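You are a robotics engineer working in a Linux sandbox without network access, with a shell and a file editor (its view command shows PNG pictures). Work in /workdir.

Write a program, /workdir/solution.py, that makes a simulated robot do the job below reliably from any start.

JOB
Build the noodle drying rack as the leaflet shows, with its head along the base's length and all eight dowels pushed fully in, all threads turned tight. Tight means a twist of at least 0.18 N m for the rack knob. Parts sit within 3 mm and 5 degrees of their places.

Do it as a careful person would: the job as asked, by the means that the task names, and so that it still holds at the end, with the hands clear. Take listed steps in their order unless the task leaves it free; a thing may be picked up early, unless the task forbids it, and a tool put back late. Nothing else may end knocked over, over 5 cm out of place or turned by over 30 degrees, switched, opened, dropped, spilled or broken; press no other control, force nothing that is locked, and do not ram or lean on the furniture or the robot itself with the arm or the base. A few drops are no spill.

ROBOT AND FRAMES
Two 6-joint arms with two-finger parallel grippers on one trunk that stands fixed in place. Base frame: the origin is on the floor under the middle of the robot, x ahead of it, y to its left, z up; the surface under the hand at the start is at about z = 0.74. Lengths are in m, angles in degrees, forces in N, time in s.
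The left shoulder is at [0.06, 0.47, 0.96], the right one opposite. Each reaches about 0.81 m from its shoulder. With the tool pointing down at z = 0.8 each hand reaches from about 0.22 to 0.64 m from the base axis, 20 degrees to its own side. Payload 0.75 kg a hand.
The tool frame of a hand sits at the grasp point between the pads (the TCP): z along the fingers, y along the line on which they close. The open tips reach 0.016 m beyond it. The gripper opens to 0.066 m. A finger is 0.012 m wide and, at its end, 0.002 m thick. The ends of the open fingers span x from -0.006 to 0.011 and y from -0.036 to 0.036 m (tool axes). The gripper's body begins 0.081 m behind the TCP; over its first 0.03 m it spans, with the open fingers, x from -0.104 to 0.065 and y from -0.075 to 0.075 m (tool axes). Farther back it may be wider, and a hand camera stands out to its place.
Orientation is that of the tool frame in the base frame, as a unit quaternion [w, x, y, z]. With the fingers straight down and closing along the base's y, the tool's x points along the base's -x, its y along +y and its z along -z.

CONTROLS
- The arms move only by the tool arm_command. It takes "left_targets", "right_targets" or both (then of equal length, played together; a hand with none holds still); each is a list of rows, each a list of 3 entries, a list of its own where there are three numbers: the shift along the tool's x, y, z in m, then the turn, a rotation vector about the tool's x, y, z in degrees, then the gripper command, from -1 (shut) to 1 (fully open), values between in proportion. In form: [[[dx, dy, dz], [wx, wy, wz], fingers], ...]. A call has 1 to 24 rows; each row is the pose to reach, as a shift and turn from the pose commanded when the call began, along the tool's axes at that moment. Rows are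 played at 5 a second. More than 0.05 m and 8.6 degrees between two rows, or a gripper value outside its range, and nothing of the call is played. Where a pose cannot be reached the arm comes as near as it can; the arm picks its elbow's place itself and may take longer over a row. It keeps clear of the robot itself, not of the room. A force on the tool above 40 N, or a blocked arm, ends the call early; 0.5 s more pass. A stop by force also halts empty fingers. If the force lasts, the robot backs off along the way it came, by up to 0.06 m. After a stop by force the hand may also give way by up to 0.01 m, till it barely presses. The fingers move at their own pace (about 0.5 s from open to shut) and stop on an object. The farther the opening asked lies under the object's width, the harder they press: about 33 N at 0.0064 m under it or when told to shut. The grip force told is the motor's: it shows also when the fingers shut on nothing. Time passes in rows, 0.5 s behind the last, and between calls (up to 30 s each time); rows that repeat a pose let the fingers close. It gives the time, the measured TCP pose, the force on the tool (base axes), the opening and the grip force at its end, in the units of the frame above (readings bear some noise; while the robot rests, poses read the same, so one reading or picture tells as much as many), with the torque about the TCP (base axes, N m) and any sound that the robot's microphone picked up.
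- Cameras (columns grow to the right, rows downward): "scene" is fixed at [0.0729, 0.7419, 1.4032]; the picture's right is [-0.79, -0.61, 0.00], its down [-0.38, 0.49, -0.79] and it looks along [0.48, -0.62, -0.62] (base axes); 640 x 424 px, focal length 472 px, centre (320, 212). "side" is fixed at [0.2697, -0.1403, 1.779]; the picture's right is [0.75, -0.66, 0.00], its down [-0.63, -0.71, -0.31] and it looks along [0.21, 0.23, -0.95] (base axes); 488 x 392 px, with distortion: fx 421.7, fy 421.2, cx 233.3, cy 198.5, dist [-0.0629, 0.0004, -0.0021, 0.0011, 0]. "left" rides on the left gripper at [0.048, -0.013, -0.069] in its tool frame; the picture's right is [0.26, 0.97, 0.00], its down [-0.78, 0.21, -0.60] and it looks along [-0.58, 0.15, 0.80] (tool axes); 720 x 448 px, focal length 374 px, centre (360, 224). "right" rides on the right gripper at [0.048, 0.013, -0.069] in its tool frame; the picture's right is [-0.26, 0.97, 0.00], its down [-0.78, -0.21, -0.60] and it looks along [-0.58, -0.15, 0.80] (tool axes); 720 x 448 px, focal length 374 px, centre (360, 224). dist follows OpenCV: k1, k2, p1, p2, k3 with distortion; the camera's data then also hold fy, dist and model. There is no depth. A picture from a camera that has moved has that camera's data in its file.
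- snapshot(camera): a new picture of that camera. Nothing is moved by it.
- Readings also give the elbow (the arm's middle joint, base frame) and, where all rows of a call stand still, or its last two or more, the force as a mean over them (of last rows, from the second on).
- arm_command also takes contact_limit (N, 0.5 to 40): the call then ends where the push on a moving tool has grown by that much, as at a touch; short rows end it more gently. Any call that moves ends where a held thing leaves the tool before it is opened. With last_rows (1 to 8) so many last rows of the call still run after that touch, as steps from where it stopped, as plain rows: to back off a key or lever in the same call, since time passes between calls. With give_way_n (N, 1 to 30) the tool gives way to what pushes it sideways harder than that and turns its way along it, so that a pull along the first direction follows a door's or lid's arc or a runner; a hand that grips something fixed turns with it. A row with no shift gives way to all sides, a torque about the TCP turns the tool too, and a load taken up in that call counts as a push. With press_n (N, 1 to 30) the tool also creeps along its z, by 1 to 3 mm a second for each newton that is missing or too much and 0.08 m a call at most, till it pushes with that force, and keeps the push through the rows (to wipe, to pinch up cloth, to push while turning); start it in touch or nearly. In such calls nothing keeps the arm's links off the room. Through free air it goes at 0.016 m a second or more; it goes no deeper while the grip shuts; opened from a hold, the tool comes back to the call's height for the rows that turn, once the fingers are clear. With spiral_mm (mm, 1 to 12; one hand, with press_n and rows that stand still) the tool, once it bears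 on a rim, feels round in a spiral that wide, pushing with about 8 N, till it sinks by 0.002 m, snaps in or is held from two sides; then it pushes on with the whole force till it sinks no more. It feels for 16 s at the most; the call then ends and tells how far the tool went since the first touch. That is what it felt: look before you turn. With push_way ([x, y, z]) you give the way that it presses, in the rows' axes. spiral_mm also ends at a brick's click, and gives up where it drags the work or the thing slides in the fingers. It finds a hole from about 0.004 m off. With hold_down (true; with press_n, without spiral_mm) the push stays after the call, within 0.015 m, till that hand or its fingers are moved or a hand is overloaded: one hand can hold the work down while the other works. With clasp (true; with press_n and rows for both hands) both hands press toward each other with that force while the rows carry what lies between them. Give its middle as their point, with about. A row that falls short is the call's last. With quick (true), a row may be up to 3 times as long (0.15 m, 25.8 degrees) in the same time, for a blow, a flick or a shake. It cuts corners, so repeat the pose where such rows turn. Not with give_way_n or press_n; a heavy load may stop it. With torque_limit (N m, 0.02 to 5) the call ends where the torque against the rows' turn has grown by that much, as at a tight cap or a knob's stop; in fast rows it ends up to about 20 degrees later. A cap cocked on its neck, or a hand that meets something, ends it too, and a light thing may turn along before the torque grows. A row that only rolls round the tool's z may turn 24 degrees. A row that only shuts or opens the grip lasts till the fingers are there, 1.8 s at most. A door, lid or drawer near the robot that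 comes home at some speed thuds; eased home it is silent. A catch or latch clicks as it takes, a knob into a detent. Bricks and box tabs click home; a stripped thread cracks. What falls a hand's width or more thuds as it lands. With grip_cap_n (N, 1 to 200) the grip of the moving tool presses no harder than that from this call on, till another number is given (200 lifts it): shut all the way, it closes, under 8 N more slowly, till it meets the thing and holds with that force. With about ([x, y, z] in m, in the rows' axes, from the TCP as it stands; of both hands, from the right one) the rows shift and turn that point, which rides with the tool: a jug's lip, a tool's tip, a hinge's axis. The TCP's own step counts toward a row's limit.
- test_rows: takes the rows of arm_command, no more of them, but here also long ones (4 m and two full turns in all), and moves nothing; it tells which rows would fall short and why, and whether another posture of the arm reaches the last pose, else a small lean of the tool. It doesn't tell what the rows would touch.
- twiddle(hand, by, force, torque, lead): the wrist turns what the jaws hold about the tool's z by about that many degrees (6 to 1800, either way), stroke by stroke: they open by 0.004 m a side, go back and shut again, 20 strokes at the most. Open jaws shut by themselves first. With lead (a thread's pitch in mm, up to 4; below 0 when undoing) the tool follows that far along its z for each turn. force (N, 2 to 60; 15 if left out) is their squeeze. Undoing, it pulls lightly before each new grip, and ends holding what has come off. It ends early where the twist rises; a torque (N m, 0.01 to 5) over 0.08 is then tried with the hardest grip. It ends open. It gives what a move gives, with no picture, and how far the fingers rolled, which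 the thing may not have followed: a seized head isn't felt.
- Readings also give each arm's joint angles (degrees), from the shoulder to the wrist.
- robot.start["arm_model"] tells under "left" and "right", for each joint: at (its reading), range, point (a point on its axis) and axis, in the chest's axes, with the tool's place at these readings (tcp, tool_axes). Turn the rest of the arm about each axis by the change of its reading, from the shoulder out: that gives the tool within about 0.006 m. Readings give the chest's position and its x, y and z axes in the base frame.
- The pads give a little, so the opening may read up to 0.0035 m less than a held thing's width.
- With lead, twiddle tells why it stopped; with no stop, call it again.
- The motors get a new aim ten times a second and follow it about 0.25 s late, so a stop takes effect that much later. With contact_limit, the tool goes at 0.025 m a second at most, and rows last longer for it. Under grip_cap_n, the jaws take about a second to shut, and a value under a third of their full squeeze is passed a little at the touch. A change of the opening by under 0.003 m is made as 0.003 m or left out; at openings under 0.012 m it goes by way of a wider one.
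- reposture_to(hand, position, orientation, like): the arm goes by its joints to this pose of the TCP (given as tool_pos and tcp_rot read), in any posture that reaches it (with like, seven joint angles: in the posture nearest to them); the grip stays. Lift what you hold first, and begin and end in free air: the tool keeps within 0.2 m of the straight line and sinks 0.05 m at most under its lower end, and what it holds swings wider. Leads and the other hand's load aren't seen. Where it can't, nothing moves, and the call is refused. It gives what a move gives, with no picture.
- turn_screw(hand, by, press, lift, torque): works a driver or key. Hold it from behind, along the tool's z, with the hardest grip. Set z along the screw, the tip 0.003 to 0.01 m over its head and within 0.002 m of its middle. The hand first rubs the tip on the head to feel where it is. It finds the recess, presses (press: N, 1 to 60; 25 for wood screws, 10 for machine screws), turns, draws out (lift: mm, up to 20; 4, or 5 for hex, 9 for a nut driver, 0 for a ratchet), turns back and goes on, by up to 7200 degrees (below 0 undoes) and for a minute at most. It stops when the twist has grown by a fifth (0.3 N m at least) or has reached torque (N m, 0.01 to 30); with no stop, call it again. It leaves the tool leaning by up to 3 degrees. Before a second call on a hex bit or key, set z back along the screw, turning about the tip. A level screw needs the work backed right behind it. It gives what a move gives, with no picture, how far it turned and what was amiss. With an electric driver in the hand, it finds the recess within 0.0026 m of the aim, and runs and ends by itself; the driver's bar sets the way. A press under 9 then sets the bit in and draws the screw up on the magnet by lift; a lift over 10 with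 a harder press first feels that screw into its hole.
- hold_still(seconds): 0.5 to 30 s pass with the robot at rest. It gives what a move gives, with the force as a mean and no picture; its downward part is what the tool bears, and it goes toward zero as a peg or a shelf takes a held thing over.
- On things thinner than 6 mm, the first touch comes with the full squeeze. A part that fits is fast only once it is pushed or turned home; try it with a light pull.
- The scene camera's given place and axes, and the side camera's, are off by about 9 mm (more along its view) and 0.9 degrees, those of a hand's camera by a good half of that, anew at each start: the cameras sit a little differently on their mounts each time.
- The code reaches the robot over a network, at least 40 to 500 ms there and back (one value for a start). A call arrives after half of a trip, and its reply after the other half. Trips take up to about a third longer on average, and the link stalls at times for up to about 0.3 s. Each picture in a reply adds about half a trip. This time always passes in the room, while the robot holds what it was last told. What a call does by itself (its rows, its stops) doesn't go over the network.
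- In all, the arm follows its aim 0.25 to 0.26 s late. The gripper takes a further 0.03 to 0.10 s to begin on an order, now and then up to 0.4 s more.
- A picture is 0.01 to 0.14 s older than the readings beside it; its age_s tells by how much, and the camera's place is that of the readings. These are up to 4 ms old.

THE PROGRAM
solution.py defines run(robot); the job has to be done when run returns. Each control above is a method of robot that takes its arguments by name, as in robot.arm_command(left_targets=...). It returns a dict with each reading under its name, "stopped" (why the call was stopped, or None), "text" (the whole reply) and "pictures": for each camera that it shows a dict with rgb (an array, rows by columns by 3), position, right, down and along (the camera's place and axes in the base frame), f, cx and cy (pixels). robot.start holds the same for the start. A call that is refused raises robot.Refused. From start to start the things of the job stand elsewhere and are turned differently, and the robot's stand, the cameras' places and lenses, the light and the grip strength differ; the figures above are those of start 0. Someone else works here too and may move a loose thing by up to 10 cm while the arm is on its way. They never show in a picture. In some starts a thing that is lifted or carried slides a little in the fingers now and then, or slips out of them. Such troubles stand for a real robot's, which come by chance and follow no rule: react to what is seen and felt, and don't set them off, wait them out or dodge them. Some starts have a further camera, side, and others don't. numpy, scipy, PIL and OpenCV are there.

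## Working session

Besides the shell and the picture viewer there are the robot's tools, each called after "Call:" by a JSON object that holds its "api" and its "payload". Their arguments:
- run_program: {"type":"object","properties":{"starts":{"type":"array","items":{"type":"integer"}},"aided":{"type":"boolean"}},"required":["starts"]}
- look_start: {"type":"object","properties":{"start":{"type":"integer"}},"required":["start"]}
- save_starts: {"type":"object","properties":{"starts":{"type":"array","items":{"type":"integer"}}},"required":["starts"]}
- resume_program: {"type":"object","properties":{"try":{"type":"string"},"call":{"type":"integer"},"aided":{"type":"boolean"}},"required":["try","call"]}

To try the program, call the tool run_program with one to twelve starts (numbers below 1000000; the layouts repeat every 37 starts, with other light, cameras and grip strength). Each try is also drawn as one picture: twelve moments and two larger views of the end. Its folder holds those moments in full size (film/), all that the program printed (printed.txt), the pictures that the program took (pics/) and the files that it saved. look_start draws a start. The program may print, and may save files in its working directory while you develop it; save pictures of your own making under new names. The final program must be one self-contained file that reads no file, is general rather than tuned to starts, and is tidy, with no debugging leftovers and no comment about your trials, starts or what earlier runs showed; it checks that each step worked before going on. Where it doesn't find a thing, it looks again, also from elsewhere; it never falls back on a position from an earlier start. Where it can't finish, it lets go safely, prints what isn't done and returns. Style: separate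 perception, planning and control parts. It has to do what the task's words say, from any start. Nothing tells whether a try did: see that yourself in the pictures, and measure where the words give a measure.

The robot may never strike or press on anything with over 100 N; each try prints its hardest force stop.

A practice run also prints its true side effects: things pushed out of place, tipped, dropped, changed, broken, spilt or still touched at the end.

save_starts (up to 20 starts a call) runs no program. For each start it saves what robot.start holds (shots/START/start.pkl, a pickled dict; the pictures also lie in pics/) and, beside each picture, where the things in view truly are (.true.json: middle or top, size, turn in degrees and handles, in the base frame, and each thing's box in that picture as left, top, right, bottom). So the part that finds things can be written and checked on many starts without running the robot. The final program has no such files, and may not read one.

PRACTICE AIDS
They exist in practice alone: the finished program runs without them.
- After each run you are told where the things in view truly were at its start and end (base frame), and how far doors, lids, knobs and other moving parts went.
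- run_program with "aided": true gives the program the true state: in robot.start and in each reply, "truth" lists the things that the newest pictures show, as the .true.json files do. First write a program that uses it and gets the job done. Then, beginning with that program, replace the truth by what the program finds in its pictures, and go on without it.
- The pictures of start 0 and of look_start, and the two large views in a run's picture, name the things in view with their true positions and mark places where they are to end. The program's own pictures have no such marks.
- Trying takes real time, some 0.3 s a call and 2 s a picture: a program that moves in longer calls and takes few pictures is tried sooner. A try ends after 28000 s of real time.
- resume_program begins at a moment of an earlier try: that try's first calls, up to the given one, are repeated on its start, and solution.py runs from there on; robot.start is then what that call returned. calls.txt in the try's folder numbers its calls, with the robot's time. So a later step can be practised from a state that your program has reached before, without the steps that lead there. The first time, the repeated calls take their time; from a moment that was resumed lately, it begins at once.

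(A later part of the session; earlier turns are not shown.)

```bash
cd /workdir/dev; cat src/a_geometry.py src/b_models.py
```

```text
"""Builds the noodle drying rack: post into base, head onto post, knob, eight dowels.

Lengths are in metres and angles in degrees; a pose is a 4 x 4 matrix in the robot's base frame.
The parts of the program: geometry, models, perception, planning, control and the job itself.
"""
from collections import namedtuple
from contextlib import suppress
from copy import copy
from itertools import product

import cv2
import numpy as np
from scipy.optimize import least_squares, linear_sum_assignment
from scipy.sparse.csgraph import dijkstra
from scipy.spatial import ConvexHull
from scipy.spatial.transform import Rotation

# ================================================================================ geometry

EX, EY, EZ = np.eye(3)
TABLE_Z = 0.74


class Trouble(Exception):
    """A step did not work out."""


class NoPlan(Trouble):
    """The arms cannot do what is asked with the things as they lie."""


def norm(v):
    return np.linalg.norm(v, axis=-1)


def unit(v):
    v = np.asarray(v, float)
    return v / np.maximum(norm(v), 1e-12)[..., None]


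def dot(a, b):
    return (a * b).sum(-1)


def wrap(angle, period=360.0):
    return (angle + period / 2) % period - period / 2


def grid(*axes):
    """All combinations of the values, one flat array for each axis."""
    return [a.ravel() for a in np.meshgrid(*axes, indexing='ij')]


def rot(vector):
    return Rotation.from_rotvec(np.array(vector, float), degrees=True).as_matrix()


def rotvec(matrix):
    return Rotation.from_matrix(np.array(matrix)).as_rotvec(degrees=True)


def spin(axis, degrees):
    """Rotation matrices about a coordinate axis (0, 1 or 2)."""
    c, s = np.cos(np.radians(degrees)), np.sin(np.radians(degrees))
    i, j = (axis + 1) % 3, (axis + 2) % 3
    R = np.zeros(np.shape(c) + (3, 3))
    R[..., axis, axis] = 1
    R[..., i, i], R[..., i, j], R[..., j, i], R[..., j, j] = c, -s, s, c
    return R


def pose(R=np.eye(3), p=(0, 0, 0)):
    R, p = np.asarray(R, float), np.asarray(p, float)
    T = np.zeros(np.broadcast_shapes(R.shape[:-2], p.shape[:-1]) + (4, 4))
    T[..., :3, :3], T[..., :3, 3], T[..., 3, 3] = R, p, 1
    return T


inv = np.linalg.inv


def apply(T, points):
    points = np.asarray(points, float)
    if points.ndim == 1:
        return T[..., :3, :3] @ points + T[..., :3, 3]
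    return points @ np.swapaxes(T[..., :3, :3], -1, -2) + T[..., None, :3, 3]


def shifted(T, by):
    return pose(T[..., :3, :3], T[..., :3, 3] + by)


def backed(tool, by):
    """A tool pose drawn back along the fingers."""
    return shifted(tool, -by * tool[..., :3, 2])


def nudged(T, x):
    """T shifted by x[:3] and turned about its own origin by x[3:], in its parent's axes."""
    return pose(rot(x[..., 3:]) @ T[..., :3, :3], T[..., :3, 3] + x[..., :3])


def difference(T, T0):
    """The x for which nudged(T0, x) is T."""
    turn = rotvec(T[..., :3, :3] @ np.swapaxes(T0[..., :3, :3], -1, -2))
    return np.concatenate([T[..., :3, 3] - T0[..., :3, 3], turn], -1)


def turns(axis, degrees):
    return pose(spin(axis, np.array(degrees, float)))


def nearest_turn(T, alike, reference):
    """Of the poses that look the same as T, the one that is turned most nearly like the reference."""
    return (T @ alike)[norm(difference(T @ alike, reference)[:, 3:]).argmin()]


def straightened(T):
    """T turned so that the axis that is nearest to upright stands upright."""
    up = T[:3, np.abs(T[2, :3]).argmax()]
    return nudged(T, np.r_[0, 0, 0, np.degrees(np.cross(up * np.sign(up[2]), EZ))])


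def level(x, y, z, yaw):
    return pose(spin(2, yaw), np.stack(np.broadcast_arrays(x, y, z), -1))


def bearing(v):
    return np.degrees(np.arctan2(v[..., 1], v[..., 0]))


def yaw_of(T):
    return bearing(T[..., :3, 0])


def angle_between(a, b):
    return np.degrees(np.arccos(np.clip(dot(unit(a), unit(b)), -1, 1)))


def hand_axes(heading, tilt, lean=0.0):
    """Tool axes with the camera facing `heading`, the fingers raised by `tilt` from straight
    down toward that heading, and the whole leant about the level line of the heading."""
    return spin(2, heading) @ spin(0, lean) @ spin(1, -np.asarray(tilt)) @ np.diag([-1.0, 1.0, -1.0])


# ================================================================================ models

PINE, WALNUT, RED, DARK, OTHER = range(5)
CORNER, TUBE, MOUTH = range(3)
SIGNS = np.array(list(product((-1, 1), repeat=3)))


def ring(axis, count):
    """Unit vectors around a coordinate axis."""
    return spin(np.abs(axis).argmax(), np.arange(count) * 360 / count) @ np.roll(np.abs(axis), 1)


class Shape:
    """A rigid thing: convex solids, and sample points on the edges that a camera can find.
    An edge sample holds its place, its direction, the normals of its two faces, the radius of
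    its rounding, its kind and its material."""

    def __init__(self, name, spacing=0.004, tolerance=0.0005):
        self.name, self.spacing, self.tolerance = name, spacing, tolerance
        self.solids, self.boxes, self.edges = [], [], np.zeros((0, 15))

    def solid(self, corners, material):
        corners = np.asarray(corners, float)
        self.solids.append((np.unique(ConvexHull(corners).equations.round(7), axis=0), material))
        self.boxes.append((corners.min(0), corners.max(0)))
        return self

    def add_edges(self, points, *fields):
        fields = [np.broadcast_to(field, points.shape) for field in fields]
        self.edges = np.vstack([self.edges, np.hstack([points] + fields)])

    def line(self, a, b, *fields):
        count = max(3, int(norm(b - a) / self.spacing))
        self.add_edges(a + np.outer((np.arange(count) + 0.5) / count, b - a), unit(b - a), *fields)

    def box(self, centre, size, material, rounding=0.0, hidden=()):
        """`hidden` lists the faces whose edges are left out."""
        centre, half = np.array(centre, float), np.array(size) / 2
        for k, a, b in product(range(3), (-1, 1), (-1, 1)):
            along, n1, n2 = np.roll(np.eye(3), -k, 0) * [[1], [a], [b]]
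            if all(max(n1 @ face, n2 @ face) < 0.5 for face in hidden):
                middle, reach = centre + (n1 + n2) * (half - rounding), along * (half - 0.0015)
                self.line(middle - reach, middle + reach, n1, n2, (rounding, CORNER, material))
        return self.solid(centre + SIGNS * half, material)

    def rod(self, centre, axis, length, radius, material, chamfer=0.0):
        """A round bar whose ends may be chamfered."""
        ends, N = np.array([-axis, axis]), ring(axis, int(18 + 1200 * radius))
        shoulders, faces = centre + ends * (length / 2 - chamfer), centre + ends * length / 2
        if material != OTHER:
            self.line(*shoulders, axis, axis, (radius, TUBE, material))
            for out, shoulder, face in zip(ends, shoulders, faces):
                slope = unit(N + out) if chamfer else out
                self.add_edges(shoulder + N * radius, np.cross(axis, N), N, slope, (0, CORNER, material))
                if chamfer:
                    self.add_edges(face + N * (radius - chamfer), np.cross(axis, N), slope, out, (0, CORNER, material))
        N = ring(axis, 12)
        return self.solid(np.vstack([*(shoulders[:, None] + radius * N), *(faces[:, None] + (radius - chamfer) * N)]),
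                          material)

    def bore(self, centre, axis, radius, material):
        N = ring(axis, 28)
        self.add_edges(centre + N * radius, np.cross(axis, N), axis, -N, (0, MOUTH, material))
        return self

    def mortise(self, centre, axis, side, material):
        for n in ring(axis, 4):
            middle, reach = centre + n * side / 2, np.cross(axis, n) * (side / 2 - 0.001)
            self.line(middle - reach, middle + reach, axis, -n, (0, MOUTH, material))
        return self

    def cast(self, origin, rays):
        """How far each ray runs till it meets the shape, and the material that it meets."""
        nearest, met = np.full(len(rays), np.inf), np.full(len(rays), -1)
        for planes, material in self.solids:
            slope = rays @ planes[:, :3].T
            t = -(planes[:, :3] @ origin + planes[:, 3]) / np.where(slope == 0, 1e-12, slope)
            enter, leave = np.where(slope < 0, t, -np.inf).max(1), np.where(slope < 0, np.inf, t).min(1)
            hit = (0 < enter) & (enter < np.minimum(leave, nearest))
            nearest[hit], met[hit] = enter[hit], material
        return nearest, met

    def corners(self):
        return np.vstack([np.where(SIGNS > 0, high, low) for low, high in self.boxes])

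    def balls(self):
        """Small spheres (x, y, z, radius) that fill the shape."""
        out = []
        for low, high in self.boxes:
            radius = (high - low).min() / 2
            axes = [np.linspace(a + radius, b - radius, int(np.ceil((b - a - 2 * radius) / 0.02 - 0.01)) + 1)
                    for a, b in zip(low, high)]
            out.append(np.column_stack(grid(*axes, [radius * 1.15])))
        return np.vstack(out)


# Each part has its origin in its middle and its length along x; as it lies on the table, z is up.
HOLES_ALONG_HEAD = (-0.088, -0.036, 0.036, 0.088)
HEAD_HALF_WIDTH, HOLE_DEPTH = 0.026, 0.0228
DOWEL_HALF, DOWEL_RADIUS = 0.08, 0.006
DOWELS_ON_REST = pose(p=[(0, y, 0.013) for y in (-0.057, -0.019, 0.019, 0.057)])

BASE = Shape('base').box((0, 0, 0.0016), (0.2, 0.16, 0.0308), PINE).mortise(0.017 * EZ, EZ, 0.0228, PINE)
POST = Shape('post', 0.003).box((-0.0085, 0, 0), (0.165, 0.03, 0.03), PINE, 0.001)
POST.box((-0.104, 0, 0), (0.026, 0.022, 0.022), PINE, 0.001, [EX])
POST.box((0.0885, 0, 0), (0.029, 0.018, 0.018), PINE, 0.001, [-EX])
POST.rod((0.11, 0, 0), EX, 0.014, 0.0025, OTHER)
HEAD = Shape('head').box((0, 0, 0), (0.212, 0.052, 0.03), WALNUT)
for face in (-1, 1):
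    HEAD.mortise(face * 0.015 * EZ, face * EZ, 0.0184, WALNUT)
    for along in HOLES_ALONG_HEAD:
        HEAD.bore(along * EX + face * HEAD_HALF_WIDTH * EY, face * EY, 0.0061, WALNUT)
KNOB = Shape('knob', 0.002, 0.0013).rod((0, 0, 0.003), EZ, 0.02, 0.0175, RED, 0.0012)
KNOB.rod((0, 0, -0.0115), EZ, 0.003, 0.016, RED)
DOWEL = Shape('dowel').rod((0, 0, 0), EX, 2 * DOWEL_HALF, DOWEL_RADIUS, PINE, 0.0018)
REST = Shape('dowel rest').box((0, 0, -0.008), (0.12, 0.152, 0.006), WALNUT)
for face in (-1, 1):
    REST.box((face * 0.054, 0, 0.0035), (0.012, 0.152, 0.017), WALNUT, hidden=[-EZ])
LEAFLET = Shape('leaflet')
for height in np.arange(0, 0.265, 0.038):
    LEAFLET.solid(np.array([(0.5 * height, -0.21, height), (0.2, 0.21, height + 0.038)])[
        (SIGNS > 0) * 1, range(3)], OTHER)

MIDDLE_HEIGHT = {BASE: 0.017, POST: 0.015, HEAD: 0.015, KNOB: 0.013, DOWEL: 0.006, REST: 0.011, LEAFLET: 0.0}
POST_ON_BASE = pose(spin(1, -90), (0, 0, 0.108))
HEAD_ON_POST = pose(spin(1, 90), (0.089, 0, 0))
KNOB_ON_HEAD = pose(p=(0, 0, 0.033))
THREAD_TRAVEL = 0.005
QUARTER_ROLLS, HALF_TURNS = turns(0, (0, 90, 180, 270)), turns(2, (0, 180))
ALL_TURNS, SMALL_ROLLS = turns(2, np.arange(0, 360, 20)), turns(0, (0, -9, 9, -18, 18, -27, 27))

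FULL_GAP = 0.066
CAMERA_MOUNT = {'left': pose(rot([-31.161, -23.981, 72.430]), [0.0479, -0.0127, -0.0693]),
                'right': pose(rot([-25.673, -33.408, 100.795]), [0.0479, 0.0127, -0.0693])}


def finger_corners(gap, back):
    """The corners of both fingers' sections, so far back from the tips."""
    xs = (0.0088 + 0.204 * back, -0.001 - 0.363 * back)
    ys = (gap / 2 + 0.085 * back, gap / 2 + 0.002 + 0.428 * back)
    return np.array([[(x, side * y, 0.016 - back) for x in xs for y in ys] for side in (-1, 1)])


def hand_shape(gap):
    """What a hand hides from a camera."""
    hand = Shape('hand').solid((-0.02, 0, -0.14) + SIGNS * (0.085, 0.075, 0.055), DARK)
    for corners in np.hstack([finger_corners(gap, 0), finger_corners(gap, 0.097)]):
        hand.solid(corners, DARK)
    return hand


def hand_balls(gap, side):
    """Spheres (x, y, z, radius) that cover a hand."""
    balls = [(0, 0, z, 0.04) for z in (-0.19, -0.16, -0.125)]
    balls += [(0, y, -0.102, 0.025) for y in (-0.058, -0.028, 0.028, 0.058)]
    balls += [(-0.045, 0, -0.115, 0.028), (-0.082, 0, -0.105, 0.03),
              (0.053, CAMERA_MOUNT[side][1, 3], -0.079, 0.025)]
    for back in (0.001, 0.009, 0.019, 0.031, 0.045, 0.062, 0.08):
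        for corners in finger_corners(gap, back)[:, :3]:
            inward = unit(corners.mean(0) - corners)
            radius = 0.001 + 0.09 * back
            balls += [(*centre, radius) for centre in corners + inward * radius]
    return np.array(balls)


class Grip:
    """How a part may be gripped: its width between the pads, the opening for the approach and the
    turns that leave it the same. Each hold is given by the place along the part, the hand's
    heading and tilt, how far the tips reach past the part's axis, and a cost."""

    def __init__(self, width, opening, alike, holds):
        along, heading, tilt, past, self.costs = np.transpose(holds)
        R = hand_axes(heading, tilt)
        pads = (0.003, 0, 0.016) - np.outer(past, EZ)
        self.holds = pose(R, np.outer(along, EX) - (R @ pads[..., None])[..., 0])
        self.width, self.opening, self.alike = width, opening, alike


GRIPS = {
    POST: Grip(0.03, 0.046, QUARTER_ROLLS, [
        (along, heading, tilt, 0.0105, 5 * along + heading / 180 + abs(tilt) / 75)
        for along, heading, tilt in product((0.005, 0.03), (0, 180), (0, -15, 15))]),
    HEAD: Grip(0.052, FULL_GAP, HALF_TURNS, [
        (0, 0, tilt, 0.01, (tilt - 15) ** 2 / 1500) for tilt in (-15, 0, 10, 20, 28)]),
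    KNOB: Grip(0.035, 0.052, ALL_TURNS, [(0, 0, tilt, 0.007, tilt ** 2 / 3000) for tilt in (0, 15, 30, 38)]),
    DOWEL: Grip(0.012, 0.028, (HALF_TURNS[:, None] @ SMALL_ROLLS).reshape(-1, 4, 4), [
        (0.008, 0, 35, 0.0105, 0), (0.008, 0, 27, 0.0105, 0.5), (0.008, 0, 25, 0.0025, 1.5)])}
POST_AS_HANDLE = Grip(0.03, 0.056, QUARTER_ROLLS, [(-0.045, 0, -26, 0.0105, 0), (-0.03, 0, -18, 0.0105, 2)])


class Thing:
    """A shape at a pose; while an arm holds it, it rides with that arm's tool."""

    def __init__(self, shape, T):
        self.shape, self.name = shape, shape.name
        self.holder, self.local = None, T

    @property
    def T(self):
        return self.local if self.holder is None else self.holder.tool() @ self.local

    @T.setter
    def T(self, T):
        self.local = T if self.holder is None else inv(self.holder.tool()) @ T

    def hand_over(self, holder):
        T = self.T
        self.holder = holder
        self.T = T


class Seat:
    """Where a part belongs on its parent. In the parent's frame: the part's pose, and the way it
    goes in. `depth` is how far it goes in; `alike` are the turns that fit just as well;
    `sides` are the arms that may fit it."""

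    def __init__(self, name, shape, parent, local, way, depth, alike, stand_off, sides=('left', 'right')):
        self.name, self.shape, self.parent, self.local, self.local_way = name, shape, parent, local, way
        self.depth, self.alike, self.hover, self.sides = depth, alike, depth + stand_off, sides
        self.part, self.misses = None, 0

    @property
    def way(self):
        return self.parent.T[:3, :3] @ self.local_way

    def place(self, short=0.0):
        """The part's pose when it is so far short of home."""
        return self.parent.T @ shifted(self.local, -short * self.local_way)

    def aim(self, short):
        """The same, set a little aside after each miss, and each time in another direction."""
        aside = rot(137.5 * self.misses * self.local_way) @ np.roll(self.local_way, 1)
        return shifted(self.place(short), self.parent.T[:3, :3] @ aside * 0.0013 * (self.misses > 1))

    def leading_end(self, short=0.0):
        """Where the end of the part that goes in first is then."""
        length = (self.shape.corners() @ self.local[:3, :3].T @ self.local_way).max()
        return self.place(short - length)[:3, 3]

    def offset(self, T):
        """How far a pose is short of home, and how far off the way in."""
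        d = self.place()[:3, 3] - T[:3, 3]
        return d @ self.way, norm(d - (d @ self.way) * self.way)


def post_seat(base):
    return Seat('the post into the base', POST, base, POST_ON_BASE, -EZ, 0.026, QUARTER_ROLLS, 0.02)


def head_seat(post):
    return Seat('the head onto the post', HEAD, post, HEAD_ON_POST, -EX, 0.029, HALF_TURNS, 0.03)


def knob_seat(head):
    return Seat('the knob onto the stud', KNOB, head, KNOB_ON_HEAD, -EZ, 0.007, ALL_TURNS, 0.015)


def dowel_seat(head, face, along):
    middle = (along, face * (HEAD_HALF_WIDTH - HOLE_DEPTH + DOWEL_HALF), 0)
    side = 'left' if face > 0 else 'right'
    return Seat(f'dowel {HOLES_ALONG_HEAD.index(along) + 1} into the {side} side', DOWEL, head,
                pose(spin(2, -90 * face), middle), -face * EY, HOLE_DEPTH, SMALL_ROLLS, 0.022, [side])


class World:
    """The arms and the things as last seen. Till all are found, the arms keep out of the space
    where they may be."""
    COUNTS = {BASE: 1, LEAFLET: 1, REST: 2, HEAD: 1, POST: 1, KNOB: 1, DOWEL: 8}
    LOW_THINGS, LEAFLET_ZONE = ((0.2, -1, 0), (1, 1, 0.8)), ((0.6, -0.4, 0), (1, 0.4, 1.02))

    def __init__(self, arms):
        self.arms, self.things, self.fitted, self.lost = arms, [], [], []

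    def missing(self, shape):
        return self.COUNTS[shape] - sum(thing not in self.lost for thing in self.all(shape))

    def keep_out(self):
        return [self.LOW_THINGS] * any(map(self.missing, self.COUNTS)) + [self.LEAFLET_ZONE] * self.missing(LEAFLET)

    def other(self, arm):
        return self.arms[1 - self.arms.index(arm)]

    def all(self, *shapes):
        return [thing for thing in self.things if thing.shape in shapes]

    def one(self, shape):
        return self.all(shape)[0]

    def loose(self, *shapes):
        return [thing for thing in self.all(*shapes) if thing not in self.fitted]

    def held(self, arm):
        return next((thing for thing in self.things if thing.holder is arm), None)

    def imagined(self, without=(), extra=()):
        world = copy(self)
        world.things = [thing for thing in self.things if thing not in without] + list(extra)
        world.keep_out = self.keep_out
        return world

    def scenery(self, without=()):
        return [(thing.shape, thing.T) for thing in self.things if thing not in (*without, *self.lost)]

    def move(self, thing, T):
        """Gives a thing a new pose; the rack's parts go together."""
        change = T @ inv(thing.T)
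        for part in self.fitted if thing in self.fitted else [thing]:
            part.T = change @ part.T

    def lose(self, thing):
        """Notes that a thing is no longer where it was."""
        if thing.holder:
            thing.hand_over(None)
            thing.T = level(*thing.T[:2, 3], TABLE_Z + MIDDLE_HEIGHT[thing.shape], yaw_of(thing.T))
        self.lost += self.fitted if thing in self.fitted else [thing]

    def place(self, shape, T):
        """Notes that a thing of this shape has been found."""
        lost = [thing for thing in self.all(shape) if thing in self.lost]
        if not lost:
            self.things.append(Thing(shape, T))
            return
        thing = min(lost, key=lambda thing: norm(thing.T[:3, 3] - T[:3, 3]))
        self.move(thing, nearest_turn(T, HALF_TURNS, thing.T) if shape is BASE else T)
        self.lost = [other for other in self.lost if other not in (self.fitted if thing in self.fitted else [thing])]
```

```bash
cd /workdir/dev; cat src/c_vision.py src/d_survey.py
```

```text
# ================================================================================ perception

TABLE, WOOD = 4, 5
OUTLINE, CREASE, SHADOWED = range(3)


def soft(x):
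    """A smooth step from 0 to 1."""
    return 0.5 + 0.5 * np.tanh(x / 2)


def materials(rgb):
    """How much each colour looks like PINE, WALNUT, RED, DARK, TABLE and any WOOD."""
    L = np.log(rgb + 8)
    warm, yellow, bright = L[..., 0] - L[..., 1], L[..., 1] - L[..., 2], rgb.max(-1)
    table = soft((0.15 * yellow - 0.053 - warm) / 0.015) * soft((yellow - 0.1) / 0.02) * soft((bright - 36) / 4)
    red = soft((warm - yellow - 0.25) / 0.04)
    wood = soft((warm - 0.165) / 0.015) * soft((yellow - 0.2) / 0.02) * (1 - red)
    pine = soft((yellow - warm - 0.08) / 0.03)
    dark = soft((55 - bright) / 5) * soft((0.15 - warm) / 0.02) * (1 - table)
    return np.stack([wood * pine, wood * (1 - pine), red, dark, table, wood], -1)


class Camera:
    """A hand's camera. Its colour cast is evened out by the green of the table."""

    def __init__(self, arm):
        self.arm, self.casts = arm, []

    def view(self):
        picture = self.arm.picture()
        sample = np.log(cv2.blur(picture['rgb'].astype(np.float32), (5, 5))[::4, ::4].reshape(-1, 3) + 8)
        green = sample[(sample[:, 0] < sample[:, 1] - 0.03) & (sample[:, 2] < sample[:, 1] - 0.11)
                       & (sample[:, 1] > 4.2)]
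        if len(green) > 0.08 * len(sample):
            self.casts.append(np.median(green - green[:, 1:2], 0) - (-0.125, 0, -0.22))
        return View(self.arm, picture, np.median(self.casts or [np.zeros(3)], 0))


class View:
    """A picture, with the camera's pose as the arm's calibration gives it."""

    def __init__(self, arm, picture, cast):
        self.rgb = np.maximum((picture['rgb'] + 8.0) * np.exp(-cast) - 8, 0).astype(np.float32)
        self.f, self.centre = picture['f'], np.array([picture['cx'], picture['cy']]) - 0.5
        self.size = np.array(self.rgb.shape[1::-1])
        self.arm, self.motors, self.hand = arm, arm.motors(), hand_shape(arm.gap())
        self.looks = materials(cv2.GaussianBlur(self.rgb, (0, 0), 0.8)).astype(np.float32)
        self.relocate()

    def relocate(self):
        self.T = self.arm.kin.forward(self.motors + self.arm.offsets) @ self.arm.mount

    def own_hand(self):
        return [(self.hand, self.T @ inv(self.arm.mount))]

    def project(self, points):
        local = (points - self.T[:3, 3]) @ self.T[:3, :3]
        return self.centre + self.f * local[..., :2] / np.maximum(local[..., 2:], 1e-3)

    def rays(self, uv):
        return np.c_[(uv - self.centre) / self.f, np.ones(len(uv))] @ self.T[:3, :3].T

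    def within(self, uv, border=3):
        return ((uv > border) & (uv < self.size - 1 - border)).all(-1)

    def sample(self, uv, image=None):
        uv = uv.astype(np.float32)
        return cv2.remap(self.rgb if image is None else image, uv[..., 0], uv[..., 1], cv2.INTER_LINEAR,
                         borderMode=cv2.BORDER_REPLICATE)

    def material_map(self, material, blur):
        return cv2.GaussianBlur(np.ascontiguousarray(self.looks[..., material]), (0, 0), blur)

    def unhidden(self, scene):
        """A mask of the pixels in which neither the hand nor the scene's things show."""
        columns, rows = self.size // 8
        uv = np.column_stack(grid(np.arange(rows), np.arange(columns))[::-1]) * 8 + 3.5
        free = np.isinf(cast([*scene, *self.own_hand()], self.T[:3, 3], self.rays(uv))[0])
        return cv2.resize(free.reshape(rows, columns).astype(np.float32), tuple(self.size)) ** 3

    def shows(self, points, scene=()):
        """Which points lie in the picture with nothing in front of them."""
        eye = self.T[:3, 3]
        return (self.within(self.project(points)) & ((points - eye) @ self.T[:3, 2] > 0.02)
                & (cast([*scene, *self.own_hand()], eye, unit(points - eye))[0] > norm(points - eye) - 0.004))


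def cast(scene, origin, rays):
    """How far each ray runs till it meets one of the (shape, pose) pairs, and the material met."""
    nearest, met = np.full(len(rays), np.inf), np.full(len(rays), -1)
    for shape, T in scene:
        t, material = shape.cast((origin - T[:3, 3]) @ T[:3, :3], rays @ T[:3, :3])
        nearer = t < nearest
        nearest[nearer], met[nearer] = t[nearer], material[nearer]
    return nearest, met


def visible_edges(view, shape, T, scene, border=3):
    """The edge points that the view should show: their places, their outward normals in the
    picture, what kind of edge each makes there, their material and the material beyond."""
    E, eye = shape.edges, view.T[:3, 3]
    E = np.vstack([E, E[E[:, 13] == TUBE] * np.r_[np.ones(12), -1, 1, 1]])
    points, (along, n1, n2) = apply(T, E[:, :3]), (E[:, i:i + 3] @ T[:3, :3].T for i in (3, 6, 9))
    rounding, kind, material = E[:, 12], E[:, 13], E[:, 14].astype(int)
    back = unit(eye - points)
    facing1, facing2 = dot(n1, back), dot(n2, back)
    outward = unit(np.cross(along, back))
    outward *= np.select([kind == TUBE, kind == MOUTH], [np.sign(rounding), np.sign(dot(outward, n2))],
                         np.sign(dot(outward, n1 + n2) + 1e-9))[:, None]
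    crease = (kind == CORNER) & (facing1 > 0.12) & (facing2 > 0.12)
    points = points + np.abs(rounding)[:, None] * np.where(crease[:, None], unit(n1 + n2), outward)
    shown = crease | (kind == TUBE) | np.where(kind == MOUTH, facing1 > 0.25, facing1 * facing2 < 0)
    uv, depth = view.project(points), (points - eye) @ view.T[:3, 2]
    shown &= view.within(uv, border) & (depth > 0.02) & (np.abs(dot(along, back)) < 0.985)
    points, uv, depth = points[shown], uv[shown], depth[shown]
    normals = unit(view.project(points + 1e-4 * along[shown]) - uv)[:, ::-1] * (-1, 1)
    normals *= np.sign(dot(normals, view.project(points + 1e-4 * outward[shown]) - uv))[:, None]
    scene = scene + view.own_hand()
    inner = cast(scene, eye, view.rays(uv - 2 * normals))
    outer = cast(scene, eye, view.rays(uv + 2.5 * normals))
    material, kind = material[shown], kind[shown]
    free = (inner[0] > depth - 0.012) & (outer[0] > depth - 0.012) & (inner[1] == material)
    same = outer[1] == material
    mode = np.select([same & (kind == MOUTH), same | crease[shown]], [SHADOWED, CREASE], OUTLINE)
    return points[free], normals[free], mode[free], material[free], outer[1][free]


def find_edges(view, uv, normals, mode, material, beyond, reach):
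    """How far along its normal the best matching edge lies from each point, and how sure that is."""
    rows, tangents = np.arange(len(uv)), normals[:, None, ::-1] * (-1, 1)

    def profiles(steps):
        return sum(view.sample(uv[:, None] + steps[..., None] * normals[:, None] + side * tangents)
                   for side in (-1.5, 0, 1.5)) / 3

    def inner(values):
        return (values[:, 1:-7] + values[:, 2:-6]) / 2

    def outer(values):
        return (values[:, 6:-2] + values[:, 7:-1]) / 2

    step = max(1.0, reach / 12)
    steps = np.arange(-np.ceil(reach / step) - 4, np.ceil(reach / step) + 5) * step
    colours = profiles(steps[None])
    looks, L = materials(colours), np.log(colours + 8)
    own = looks[rows, :, np.where((material == RED) | np.isin(beyond, (PINE, WALNUT)) & (mode == OUTLINE),
                                  material, WOOD)]
    change = L[:, 5:-3] - L[:, 3:-5]
    strength = np.sqrt(change.mean(-1) ** 2 + 6 * (change[..., 0] - change[..., 1]) ** 2
                       + 2 * (change[..., 1] - change[..., 2]) ** 2)
    darker = inner(L.mean(-1)) - outer(L.mean(-1))
    unhidden = 1 - outer(looks[..., DARK]) * (beyond != DARK)[:, None]
    paler = ((material == PINE) & (beyond == WALNUT)) * 1 - ((material == WALNUT) & (beyond == PINE))
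    two_woods = inner(looks[..., WOOD]) * outer(looks[..., WOOD]) * paler[:, None] * darker / 0.6
    score = strength / (strength + 0.12) * np.choose(mode[:, None], [
        np.clip(np.maximum(inner(own) - outer(own), two_woods), 0, 1) * unhidden,
        inner(own) * outer(own) * np.clip(np.abs(darker) / 0.15, 0, 1) * (reach <= 4),
        inner(own) * np.clip(darker / 0.25, 0, 1) * (change.mean(-1) < 0)])
    best = (score * np.exp(-0.5 * (steps[4:-4] / reach) ** 2)).argmax(1)
    fine = steps[4:-4][best, None] + np.arange(-8, 9) * step / 2
    colours = profiles(fine)
    slope = dot(colours[:, 2:] - colours[:, :-2], unit(colours[:, 12:15].mean(1) - colours[:, 2:5].mean(1))[:, None])
    peak = slope[:, 4:-4].argmax(1) + 4
    weights = np.clip(slope - slope[rows, peak, None] / 2, 1e-6, None) * (np.abs(np.arange(15) - peak[:, None]) <= 3)
    return dot(weights, fine[:, 1:-1]) / weights.sum(1), score[rows, best]


def doubt(metres, degrees, axes=np.eye(3), pivot=np.zeros(3)):
    """A covariance for nudges of a pose, from standard deviations along and about some axes.
    The turns are about a pivot, given from the pose's origin."""
    R = np.kron(np.eye(2), axes)
    R[:3, 3:] = np.radians(np.cross(pivot, axes.T)).T
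    return R @ np.diag(np.r_[np.broadcast_to(metres, 3), np.broadcast_to(degrees, 3)] ** 2) @ R.T


class Body:
    """A thing's pose while it is being fitted: what was expected and what the pictures say."""

    def __init__(self, shape, expected, covariance, first_guess=None):
        self.shape, self.expected, self.information = shape, expected, inv(covariance)
        self.T, self.covariance = expected if first_guess is None else first_guess, covariance
        self.matched = self.shown = 0

    def confirmed(self, least=12, share=0.55):
        return self.matched >= max(least, share * self.shown)


def fit(views, bodies, scenery=(), reaches=(12, 12, 6, 4, 3, 3)):
    """Moves the bodies till their edges lie on those in the pictures. The first view is the
    reference; the others may give a little, as two arms never quite agree."""
    givers = [Body(None, view.T, doubt(0.002, 0.3) * (1 if i else 1e-6)) for i, view in enumerate(views)]
    unknowns = givers + list(bodies)
    for reach in reaches:
        scene = [(body.shape, body.T) for body in bodies] + list(scenery)
        matches = []
        for (i, view), (j, body) in product(enumerate(views), enumerate(bodies, len(views))):
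            points, normals, mode, *kinds = visible_edges(view, body.shape, body.T, scene)
            if len(points):
                uv = view.project(points)
                offset, sureness = find_edges(view, uv, normals, mode, *kinds, reach)
                weight = np.clip((sureness - 0.15) / 0.4, 0, 1) * np.where(mode == CREASE, 0.3, 1)
                matches.append((i, j, apply(inv(body.T), points), uv + normals * offset[:, None], normals,
                                weight, mode != CREASE))
        for scale in np.maximum(reach / np.arange(3, 7), 0.7):
            H, g = np.zeros((len(unknowns), 6, len(unknowns), 6)), np.zeros((len(unknowns), 6))
            for i, unknown in enumerate(unknowns):
                H[i, :, i] = unknown.information
                g[i] = unknown.information @ difference(unknown.expected, unknown.T)
                unknown.matched = unknown.shown = 0
            for i, j, local, found, normals, weight, telling in matches:
                view, body = views[i], unknowns[j]
                points = apply(body.T, local)
                seen = apply(inv(view.T), points)
                miss = dot(found - view.project(points), normals)
                push = (np.c_[normals, -dot(normals, seen[:, :2]) / seen[:, 2]] * view.f / seen[:, 2:]) @ view.T[:3, :3].T
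                J = {k: sign * np.c_[push, np.radians(np.cross(points - T[:3, 3], push))]
                     for k, sign, T in ((i, -1, view.T), (j, 1, body.T))}
                tolerance = np.maximum(1.5, body.shape.tolerance * view.f / seen[:, 2])
                spread = np.maximum(scale, tolerance / 2)
                robust = weight / (1 + (miss / spread) ** 2) ** 2 / (2 * spread) ** 2
                for a in J:
                    g[a] += J[a].T @ (robust * miss)
                    for b in J:
                        H[a, :, b] += (J[a].T * robust) @ J[b]
                body.matched += (telling & (weight > 0.2) & (np.abs(miss) < tolerance)).sum()
                body.shown += telling.sum()
            covariance = inv(H.reshape(g.size, g.size))
            for i, (unknown, x) in enumerate(zip(unknowns, (covariance @ g.ravel()).reshape(-1, 6))):
                unknown.T, unknown.covariance = nudged(unknown.T, x), covariance[6 * i:6 * i + 6, 6 * i:6 * i + 6]
            for view, giver in zip(views, givers):
                view.T = giver.T
    for view, giver in zip(views, givers):
        view.T = giver.expected
    return bodies


def agreement(bodies):
    return sum(2 * body.matched - body.shown for body in bodies)


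def search(views, shape, expected, covariance, scenery=()):
    """A rough pose, within the given doubt, at which the shape's outline suits the pictures."""
    random = np.random.default_rng(0)
    mean, spread, information = np.zeros(6), covariance, inv(covariance)
    for blur in (10, 7, 5, 3.5, 2.5, 2):
        T = nudged(expected, mean)
        tries = random.multivariate_normal(mean, spread, 1200, method='eigh')
        poses = nudged(expected, tries)
        score = -0.15 * dot(tries @ information, tries)
        for view in views:
            points, normals, mode, material, beyond = visible_edges(view, shape, T, [(shape, T), *scenery], -60)
            for look, chosen in ((material[:1], (material == RED) | np.isin(beyond, (PINE, WALNUT))),
                                 ([WOOD], (material != RED) & ~np.isin(beyond, (PINE, WALNUT)))):
                k = np.flatnonzero(chosen & (mode == OUTLINE))[::1 + len(points) // 100]
                if len(k):
                    uv = view.project(apply(poses, apply(inv(T), points[k])))
                    image = view.material_map(look[0], blur / 2)
                    beside = view.sample(uv + blur * normals[k], image + 0.7 * view.material_map(DARK, blur / 2))
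                    step = view.sample(uv - blur * normals[k], image) - beside
                    score += (np.maximum(step, 0) * view.within(uv)).sum(1)
        elite = tries[np.argsort(-score)[:25]]
        mean, spread = elite[:8].mean(0), 1.5 * np.cov(elite.T) + 0.002 * covariance
    return nudged(expected, mean)


CELL = 0.004
MAP_X, MAP_Y = np.arange(0.2, 0.95, CELL), np.arange(-0.68, 0.68, CELL)
PROBE_HEIGHTS = {BASE: (0.005, 0.032), POST: (0.005, 0.025), HEAD: (0.003, 0.028), KNOB: (0.004, 0.02),
                 DOWEL: (0.004, 0.008), REST: (0.002, 0.006), LEAFLET: (0.002, 0.006)}
MISTAKABLE = {POST: pose(spin(2, (0, 180)), [(0, 0, 0), (-0.017, 0, 0)]), REST: turns(2, (0, 90)),
              BASE: turns(2, (0, 90))}


def ground_plan(views, shape, scenery):
    """For each cell of the table: 1 where the shape's material stands, -1 where the table is bare."""
    total, weights = 0, 0.3
    cells = np.column_stack(grid(MAP_X, MAP_Y, [TABLE_Z])).reshape(len(MAP_X), -1, 3)
    for view in views:
        paper = 1 - view.looks[..., [TABLE, DARK, WOOD, RED]].sum(-1)
        material = {KNOB: view.looks[..., RED], LEAFLET: paper}.get(shape, view.looks[..., WOOD])
        maps = cv2.copyMakeBorder(np.dstack([material, view.looks[..., TABLE], view.unhidden(scenery)]),
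                                  1, 1, 1, 1, cv2.BORDER_CONSTANT)
        filled, bare, seen = np.moveaxis([view.sample(view.project(cells + height * EZ) + 1, maps)
                                          for height in PROBE_HEIGHTS[shape]], -1, 0)
        away = cells - view.T[:3, 3]
        weight = seen.min(0) * (away[..., 2] / dot(away, away)) ** 2
        total, weights = total + weight * (filled.min(0) - bare.max(0)), weights + weight
    return (total / weights).astype(np.float32)


def footprint_template(shape, yaw):
    """Weights that add up what lies under a shape's footprint and take off what lies around it."""
    half = max(norm(corner[:2]) for box in shape.boxes for corner in box) + 0.02
    steps = np.arange(-int(half / CELL), int(half / CELL) + 1) * CELL
    points = (np.column_stack(grid(steps, steps, [0])) @ spin(2, yaw))[:, :2]
    outside = np.min([np.maximum(low[:2] - points, points - high[:2]).max(1) for low, high in shape.boxes], 0)
    inner, outer = np.clip(-outside / CELL + 0.3, 0, 1), (outside > 0.003) & (outside < 0.016)
    return (inner / inner.sum() - outer / outer.sum()).reshape(len(steps), -1).astype(np.float32) / 2


def likely_poses(views, shape, scenery=(), count=3, least=0.45):
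    """The best places for a shape on the table, each with its score."""
    plan = ground_plan(views, shape, scenery)
    yaws = {KNOB: [0], LEAFLET: np.arange(-40, 41, 4), POST: np.arange(0, 360, 4)}.get(shape, np.arange(0, 180, 4))
    scores = np.array([cv2.filter2D(plan, -1, footprint_template(shape, yaw), borderType=cv2.BORDER_CONSTANT)
                       for yaw in yaws])
    best, turn, found = scores.max(0), scores.argmax(0), []
    while len(found) < count and best.max() > least:
        i, j = np.unravel_index(best.argmax(), best.shape)
        found.append((best[i, j], level(MAP_X[i], MAP_Y[j], TABLE_Z + MIDDLE_HEIGHT[shape], yaws[turn[i, j]])))
        best[np.hypot(*np.meshgrid(MAP_Y - MAP_Y[j], MAP_X - MAP_X[i])) < (0.025 if shape is DOWEL else 0.07)] = -1
    return found


def lying_doubt(metres, degrees):
    return doubt((metres, metres, 0.0015), (0.4, 0.4, degrees))


def fit_lying(views, shape, T, scenery):
    """Fits a shape that lies on the table near a pose; a rest is fitted with its dowels."""
    body = Body(shape, T, lying_doubt(0.008, 0.01 if shape is KNOB else 5))
    bodies = [body] + [Body(DOWEL, T @ place, doubt((0.008, 0.008, 0.0015), (0.01, 0.4, 5), T[:3, :3]))
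                       for place in DOWELS_ON_REST if shape is REST]
    return fit(views, bodies, scenery, reaches=(12, 8, 6, 4, 3, 3))


def best_views(views, T, scenery, count=4):
    """The views that show the most of what lies around a pose, from near by."""
    points = T[:3, 3] + SIGNS * (0.05, 0.05, 0) + 0.02 * EZ
    worth = np.array([view.shows(points, scenery).mean() / norm(view.T[:3, 3] - T[:3, 3]) ** 2 for view in views])
    return [views[i] for i in np.argsort(-worth)[:count] if worth[i] > 0]


def identify(views, shape, scenery, count):
    """Up to `count` things of a shape that lie on the table; each is a list of fitted bodies."""
    found = []
    for _, T in likely_poses(views, shape, scenery, count + 2):
        nearest = best_views(views, T, scenery)
        fits = [fit_lying(nearest, shape, T @ turn, scenery) for turn in MISTAKABLE.get(shape, [np.eye(4)])]
        bodies = max(fits, key=agreement)
        if bodies[0].confirmed() and len(found) < count:
            found.append(bodies)
    return found


class Sighting:
    """A thing's pose as one picture shows it, for calibration."""

    def __init__(self, view, thing, scenery, metres, degrees):
        eye = view.T[:3, 3] - thing.T[:3, 3]
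        body = Body(thing.shape, thing.T, doubt(0.015, 3, pivot=eye))
        if metres > 0.002:
            body.T = search([view], thing.shape, thing.T, doubt(metres, degrees, pivot=eye), scenery)
        fit([view], [body], scenery, reaches=(12, 6, 4, 3, 3) if metres > 0.002 else (4, 3, 3))
        self.view, self.thing, self.good = view, thing, body.confirmed(40, 0.7)
        self.seen = inv(view.T) @ body.T
        self.whiten = inv(np.linalg.cholesky(body.covariance + doubt(0.0003, 0.07, pivot=eye)))


def calibrate(arms, sightings):
    """Finds the joints' offsets, the cameras' mounts and the poses of the sighted things that
    make all sightings agree. Returns how far each sighting is off, in standard deviations."""
    things = list(dict.fromkeys(sighting.thing for sighting in sightings))
    starts = np.array([thing.T for thing in things])
    by_arm = np.array([arms.index(sighting.view.arm) for sighting in sightings])
    of_thing = [things.index(sighting.thing) for sighting in sightings]
    motors, seen, whiten = (np.array(values) for values in zip(*[
        (sighting.view.motors, sighting.seen, sighting.whiten) for sighting in sightings]))
    scales = np.r_[np.tile([2.5] * 6 + [0.004] * 3 + [0.35] * 3, len(arms)), np.tile([0.05, 0.05, 10], len(things))]

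    def unpack(x):
        of_arms, of_things = np.split(x * scales, [12 * len(arms)])
        nudges = np.insert(of_things.reshape(-1, 3), [2, 2, 2], 0, 1)
        return [(y[:6], nudged(CAMERA_MOUNT[arm.side], y[6:]))
                for arm, y in zip(arms, of_arms.reshape(-1, 12))], nudged(starts, nudges)

    def misses(x):
        models, poses = unpack(x)
        cameras = np.array([arm.kin.forward(motors + offsets) @ mount for arm, (offsets, mount) in zip(arms, models)])
        off = difference(cameras[by_arm, range(len(seen))] @ seen, poses[of_thing])
        return (whiten @ off[..., None])[..., 0]

    x, weights = np.zeros(len(scales)), np.full(len(seen), 0.3)
    for tolerance in (20, 10, 5, 4, 4):
        x = least_squares(lambda x: np.r_[(misses(x) * weights[:, None]).ravel(), x], x, method='lm', max_nfev=600).x
        weights = 1 / (1 + (norm(misses(x)) / tolerance) ** 2)
    models, poses = unpack(x)
    for arm, (offsets, mount) in zip(arms, models):
        arm.offsets, arm.mount = offsets, mount
    for thing, T in zip(things, poses):
        thing.T = T
    return norm(misses(x))


def calibrate_on(world, views, things, metres, degrees):
    """Calibrates the arms on the things that the views show. Tells whether they all agree."""
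    sightings = [Sighting(view, thing, world.scenery([thing]), metres, degrees) for view, thing in product(views, things)
                 if view.shows(thing.T[None, :3, 3])[0] and norm(view.T[:3, 3] - thing.T[:3, 3]) < 0.6]
    sightings = [sighting for sighting in sightings if sighting.good]
    if not sightings:
        return False
    agreeing = [sighting.view.arm for sighting, off in zip(sightings, calibrate(world.arms, sightings)) if off < 6]
    for view in views:
        view.relocate()
    return len(agreeing) > 0.7 * len(sightings) and min(map(agreeing.count, world.arms)) >= 4


def levelled(T, height):
    return level(*T[:2, 3], TABLE_Z + height, yaw_of(T))


def find_missing(world, views):
    """Looks in the views for the things that the world lacks."""
    for shape in world.COUNTS:
        if world.missing(shape) and shape is LEAFLET:
            for _, T in likely_poses(views, LEAFLET, world.scenery(), 1, 0.25):
                world.place(LEAFLET, T)
        elif world.missing(shape):
            for body, *dowels in identify(views, shape, world.scenery(), world.missing(shape)):
                world.place(shape, levelled(body.T, MIDDLE_HEIGHT[shape]))
                for dowel in dowels:
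                    if dowel.confirmed() and world.missing(DOWEL):
                        world.place(DOWEL, levelled(dowel.T, MIDDLE_HEIGHT[REST] + DOWELS_ON_REST[0, 2, 3]))


def company(world, thing):
    """A thing, and what lies or stands so near it that they are best looked at together."""
    if thing in world.fitted:
        return [thing] + [part for part in world.fitted if part is not thing]
    for rest in world.all(REST):
        on_it = [dowel for dowel in world.loose(DOWEL) if norm(dowel.T[:3, 3] - rest.T[:3, 3]) < 0.075]
        if thing in on_it:
            return [thing, rest] + [dowel for dowel in on_it if dowel is not thing]
    return [thing]


def expected_body(thing):
    """A thing with the doubt that it is subject to, in a hand or at rest."""
    if thing.holder:
        return Body(thing.shape, thing.T, doubt((0.004, 0.001, 0.004), (1, 4, 1), thing.holder.tool()[:3, :3]))
    return Body(thing.shape, straightened(thing.T), doubt((0.005, 0.005, 0.003), (0.7, 0.7, 3)))


def measure(world, views, things, hands=()):
    """Fits things in close views, once from where they are expected and once after a rough search
    for the first two. Gives the bodies that suit the pictures better."""
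    scenery = world.scenery(things) + list(hands)
    direct, searched = ([expected_body(thing) for thing in things] for _ in range(2))
    for body in searched[:2]:
        others = [(other.shape, other.T) for other in searched if other is not body]
        body.T = search(views, body.shape, body.T, 2 * body.covariance, scenery + others)
    return max((fit(views, bodies, scenery, (20, 12, 8, 6, 4, 3, 3)) for bodies in (direct, searched)), key=agreement)



def stand_out(world, views, seat, dowel):
    """How far a dowel that sticks in its hole is short of home; None if the views do not tell."""
    home = seat.place()
    mouth = seat.leading_end(seat.depth) - home[:3, 3]
    body = Body(DOWEL, home, doubt((0.01, 0.0001, 0.0001), (0.01, 1.5, 1.5), home[:3, :3], mouth))
    scenery = world.scenery([dowel])
    body.T = search(views, DOWEL, home, body.covariance, scenery)
    fit(views, [body], scenery, (20, 12, 8, 6, 4, 3, 3))
    if body.confirmed() and seat.way @ body.covariance[:3, :3] @ seat.way < 0.002 ** 2:
        return seat.offset(body.T)[0]
    return None
```

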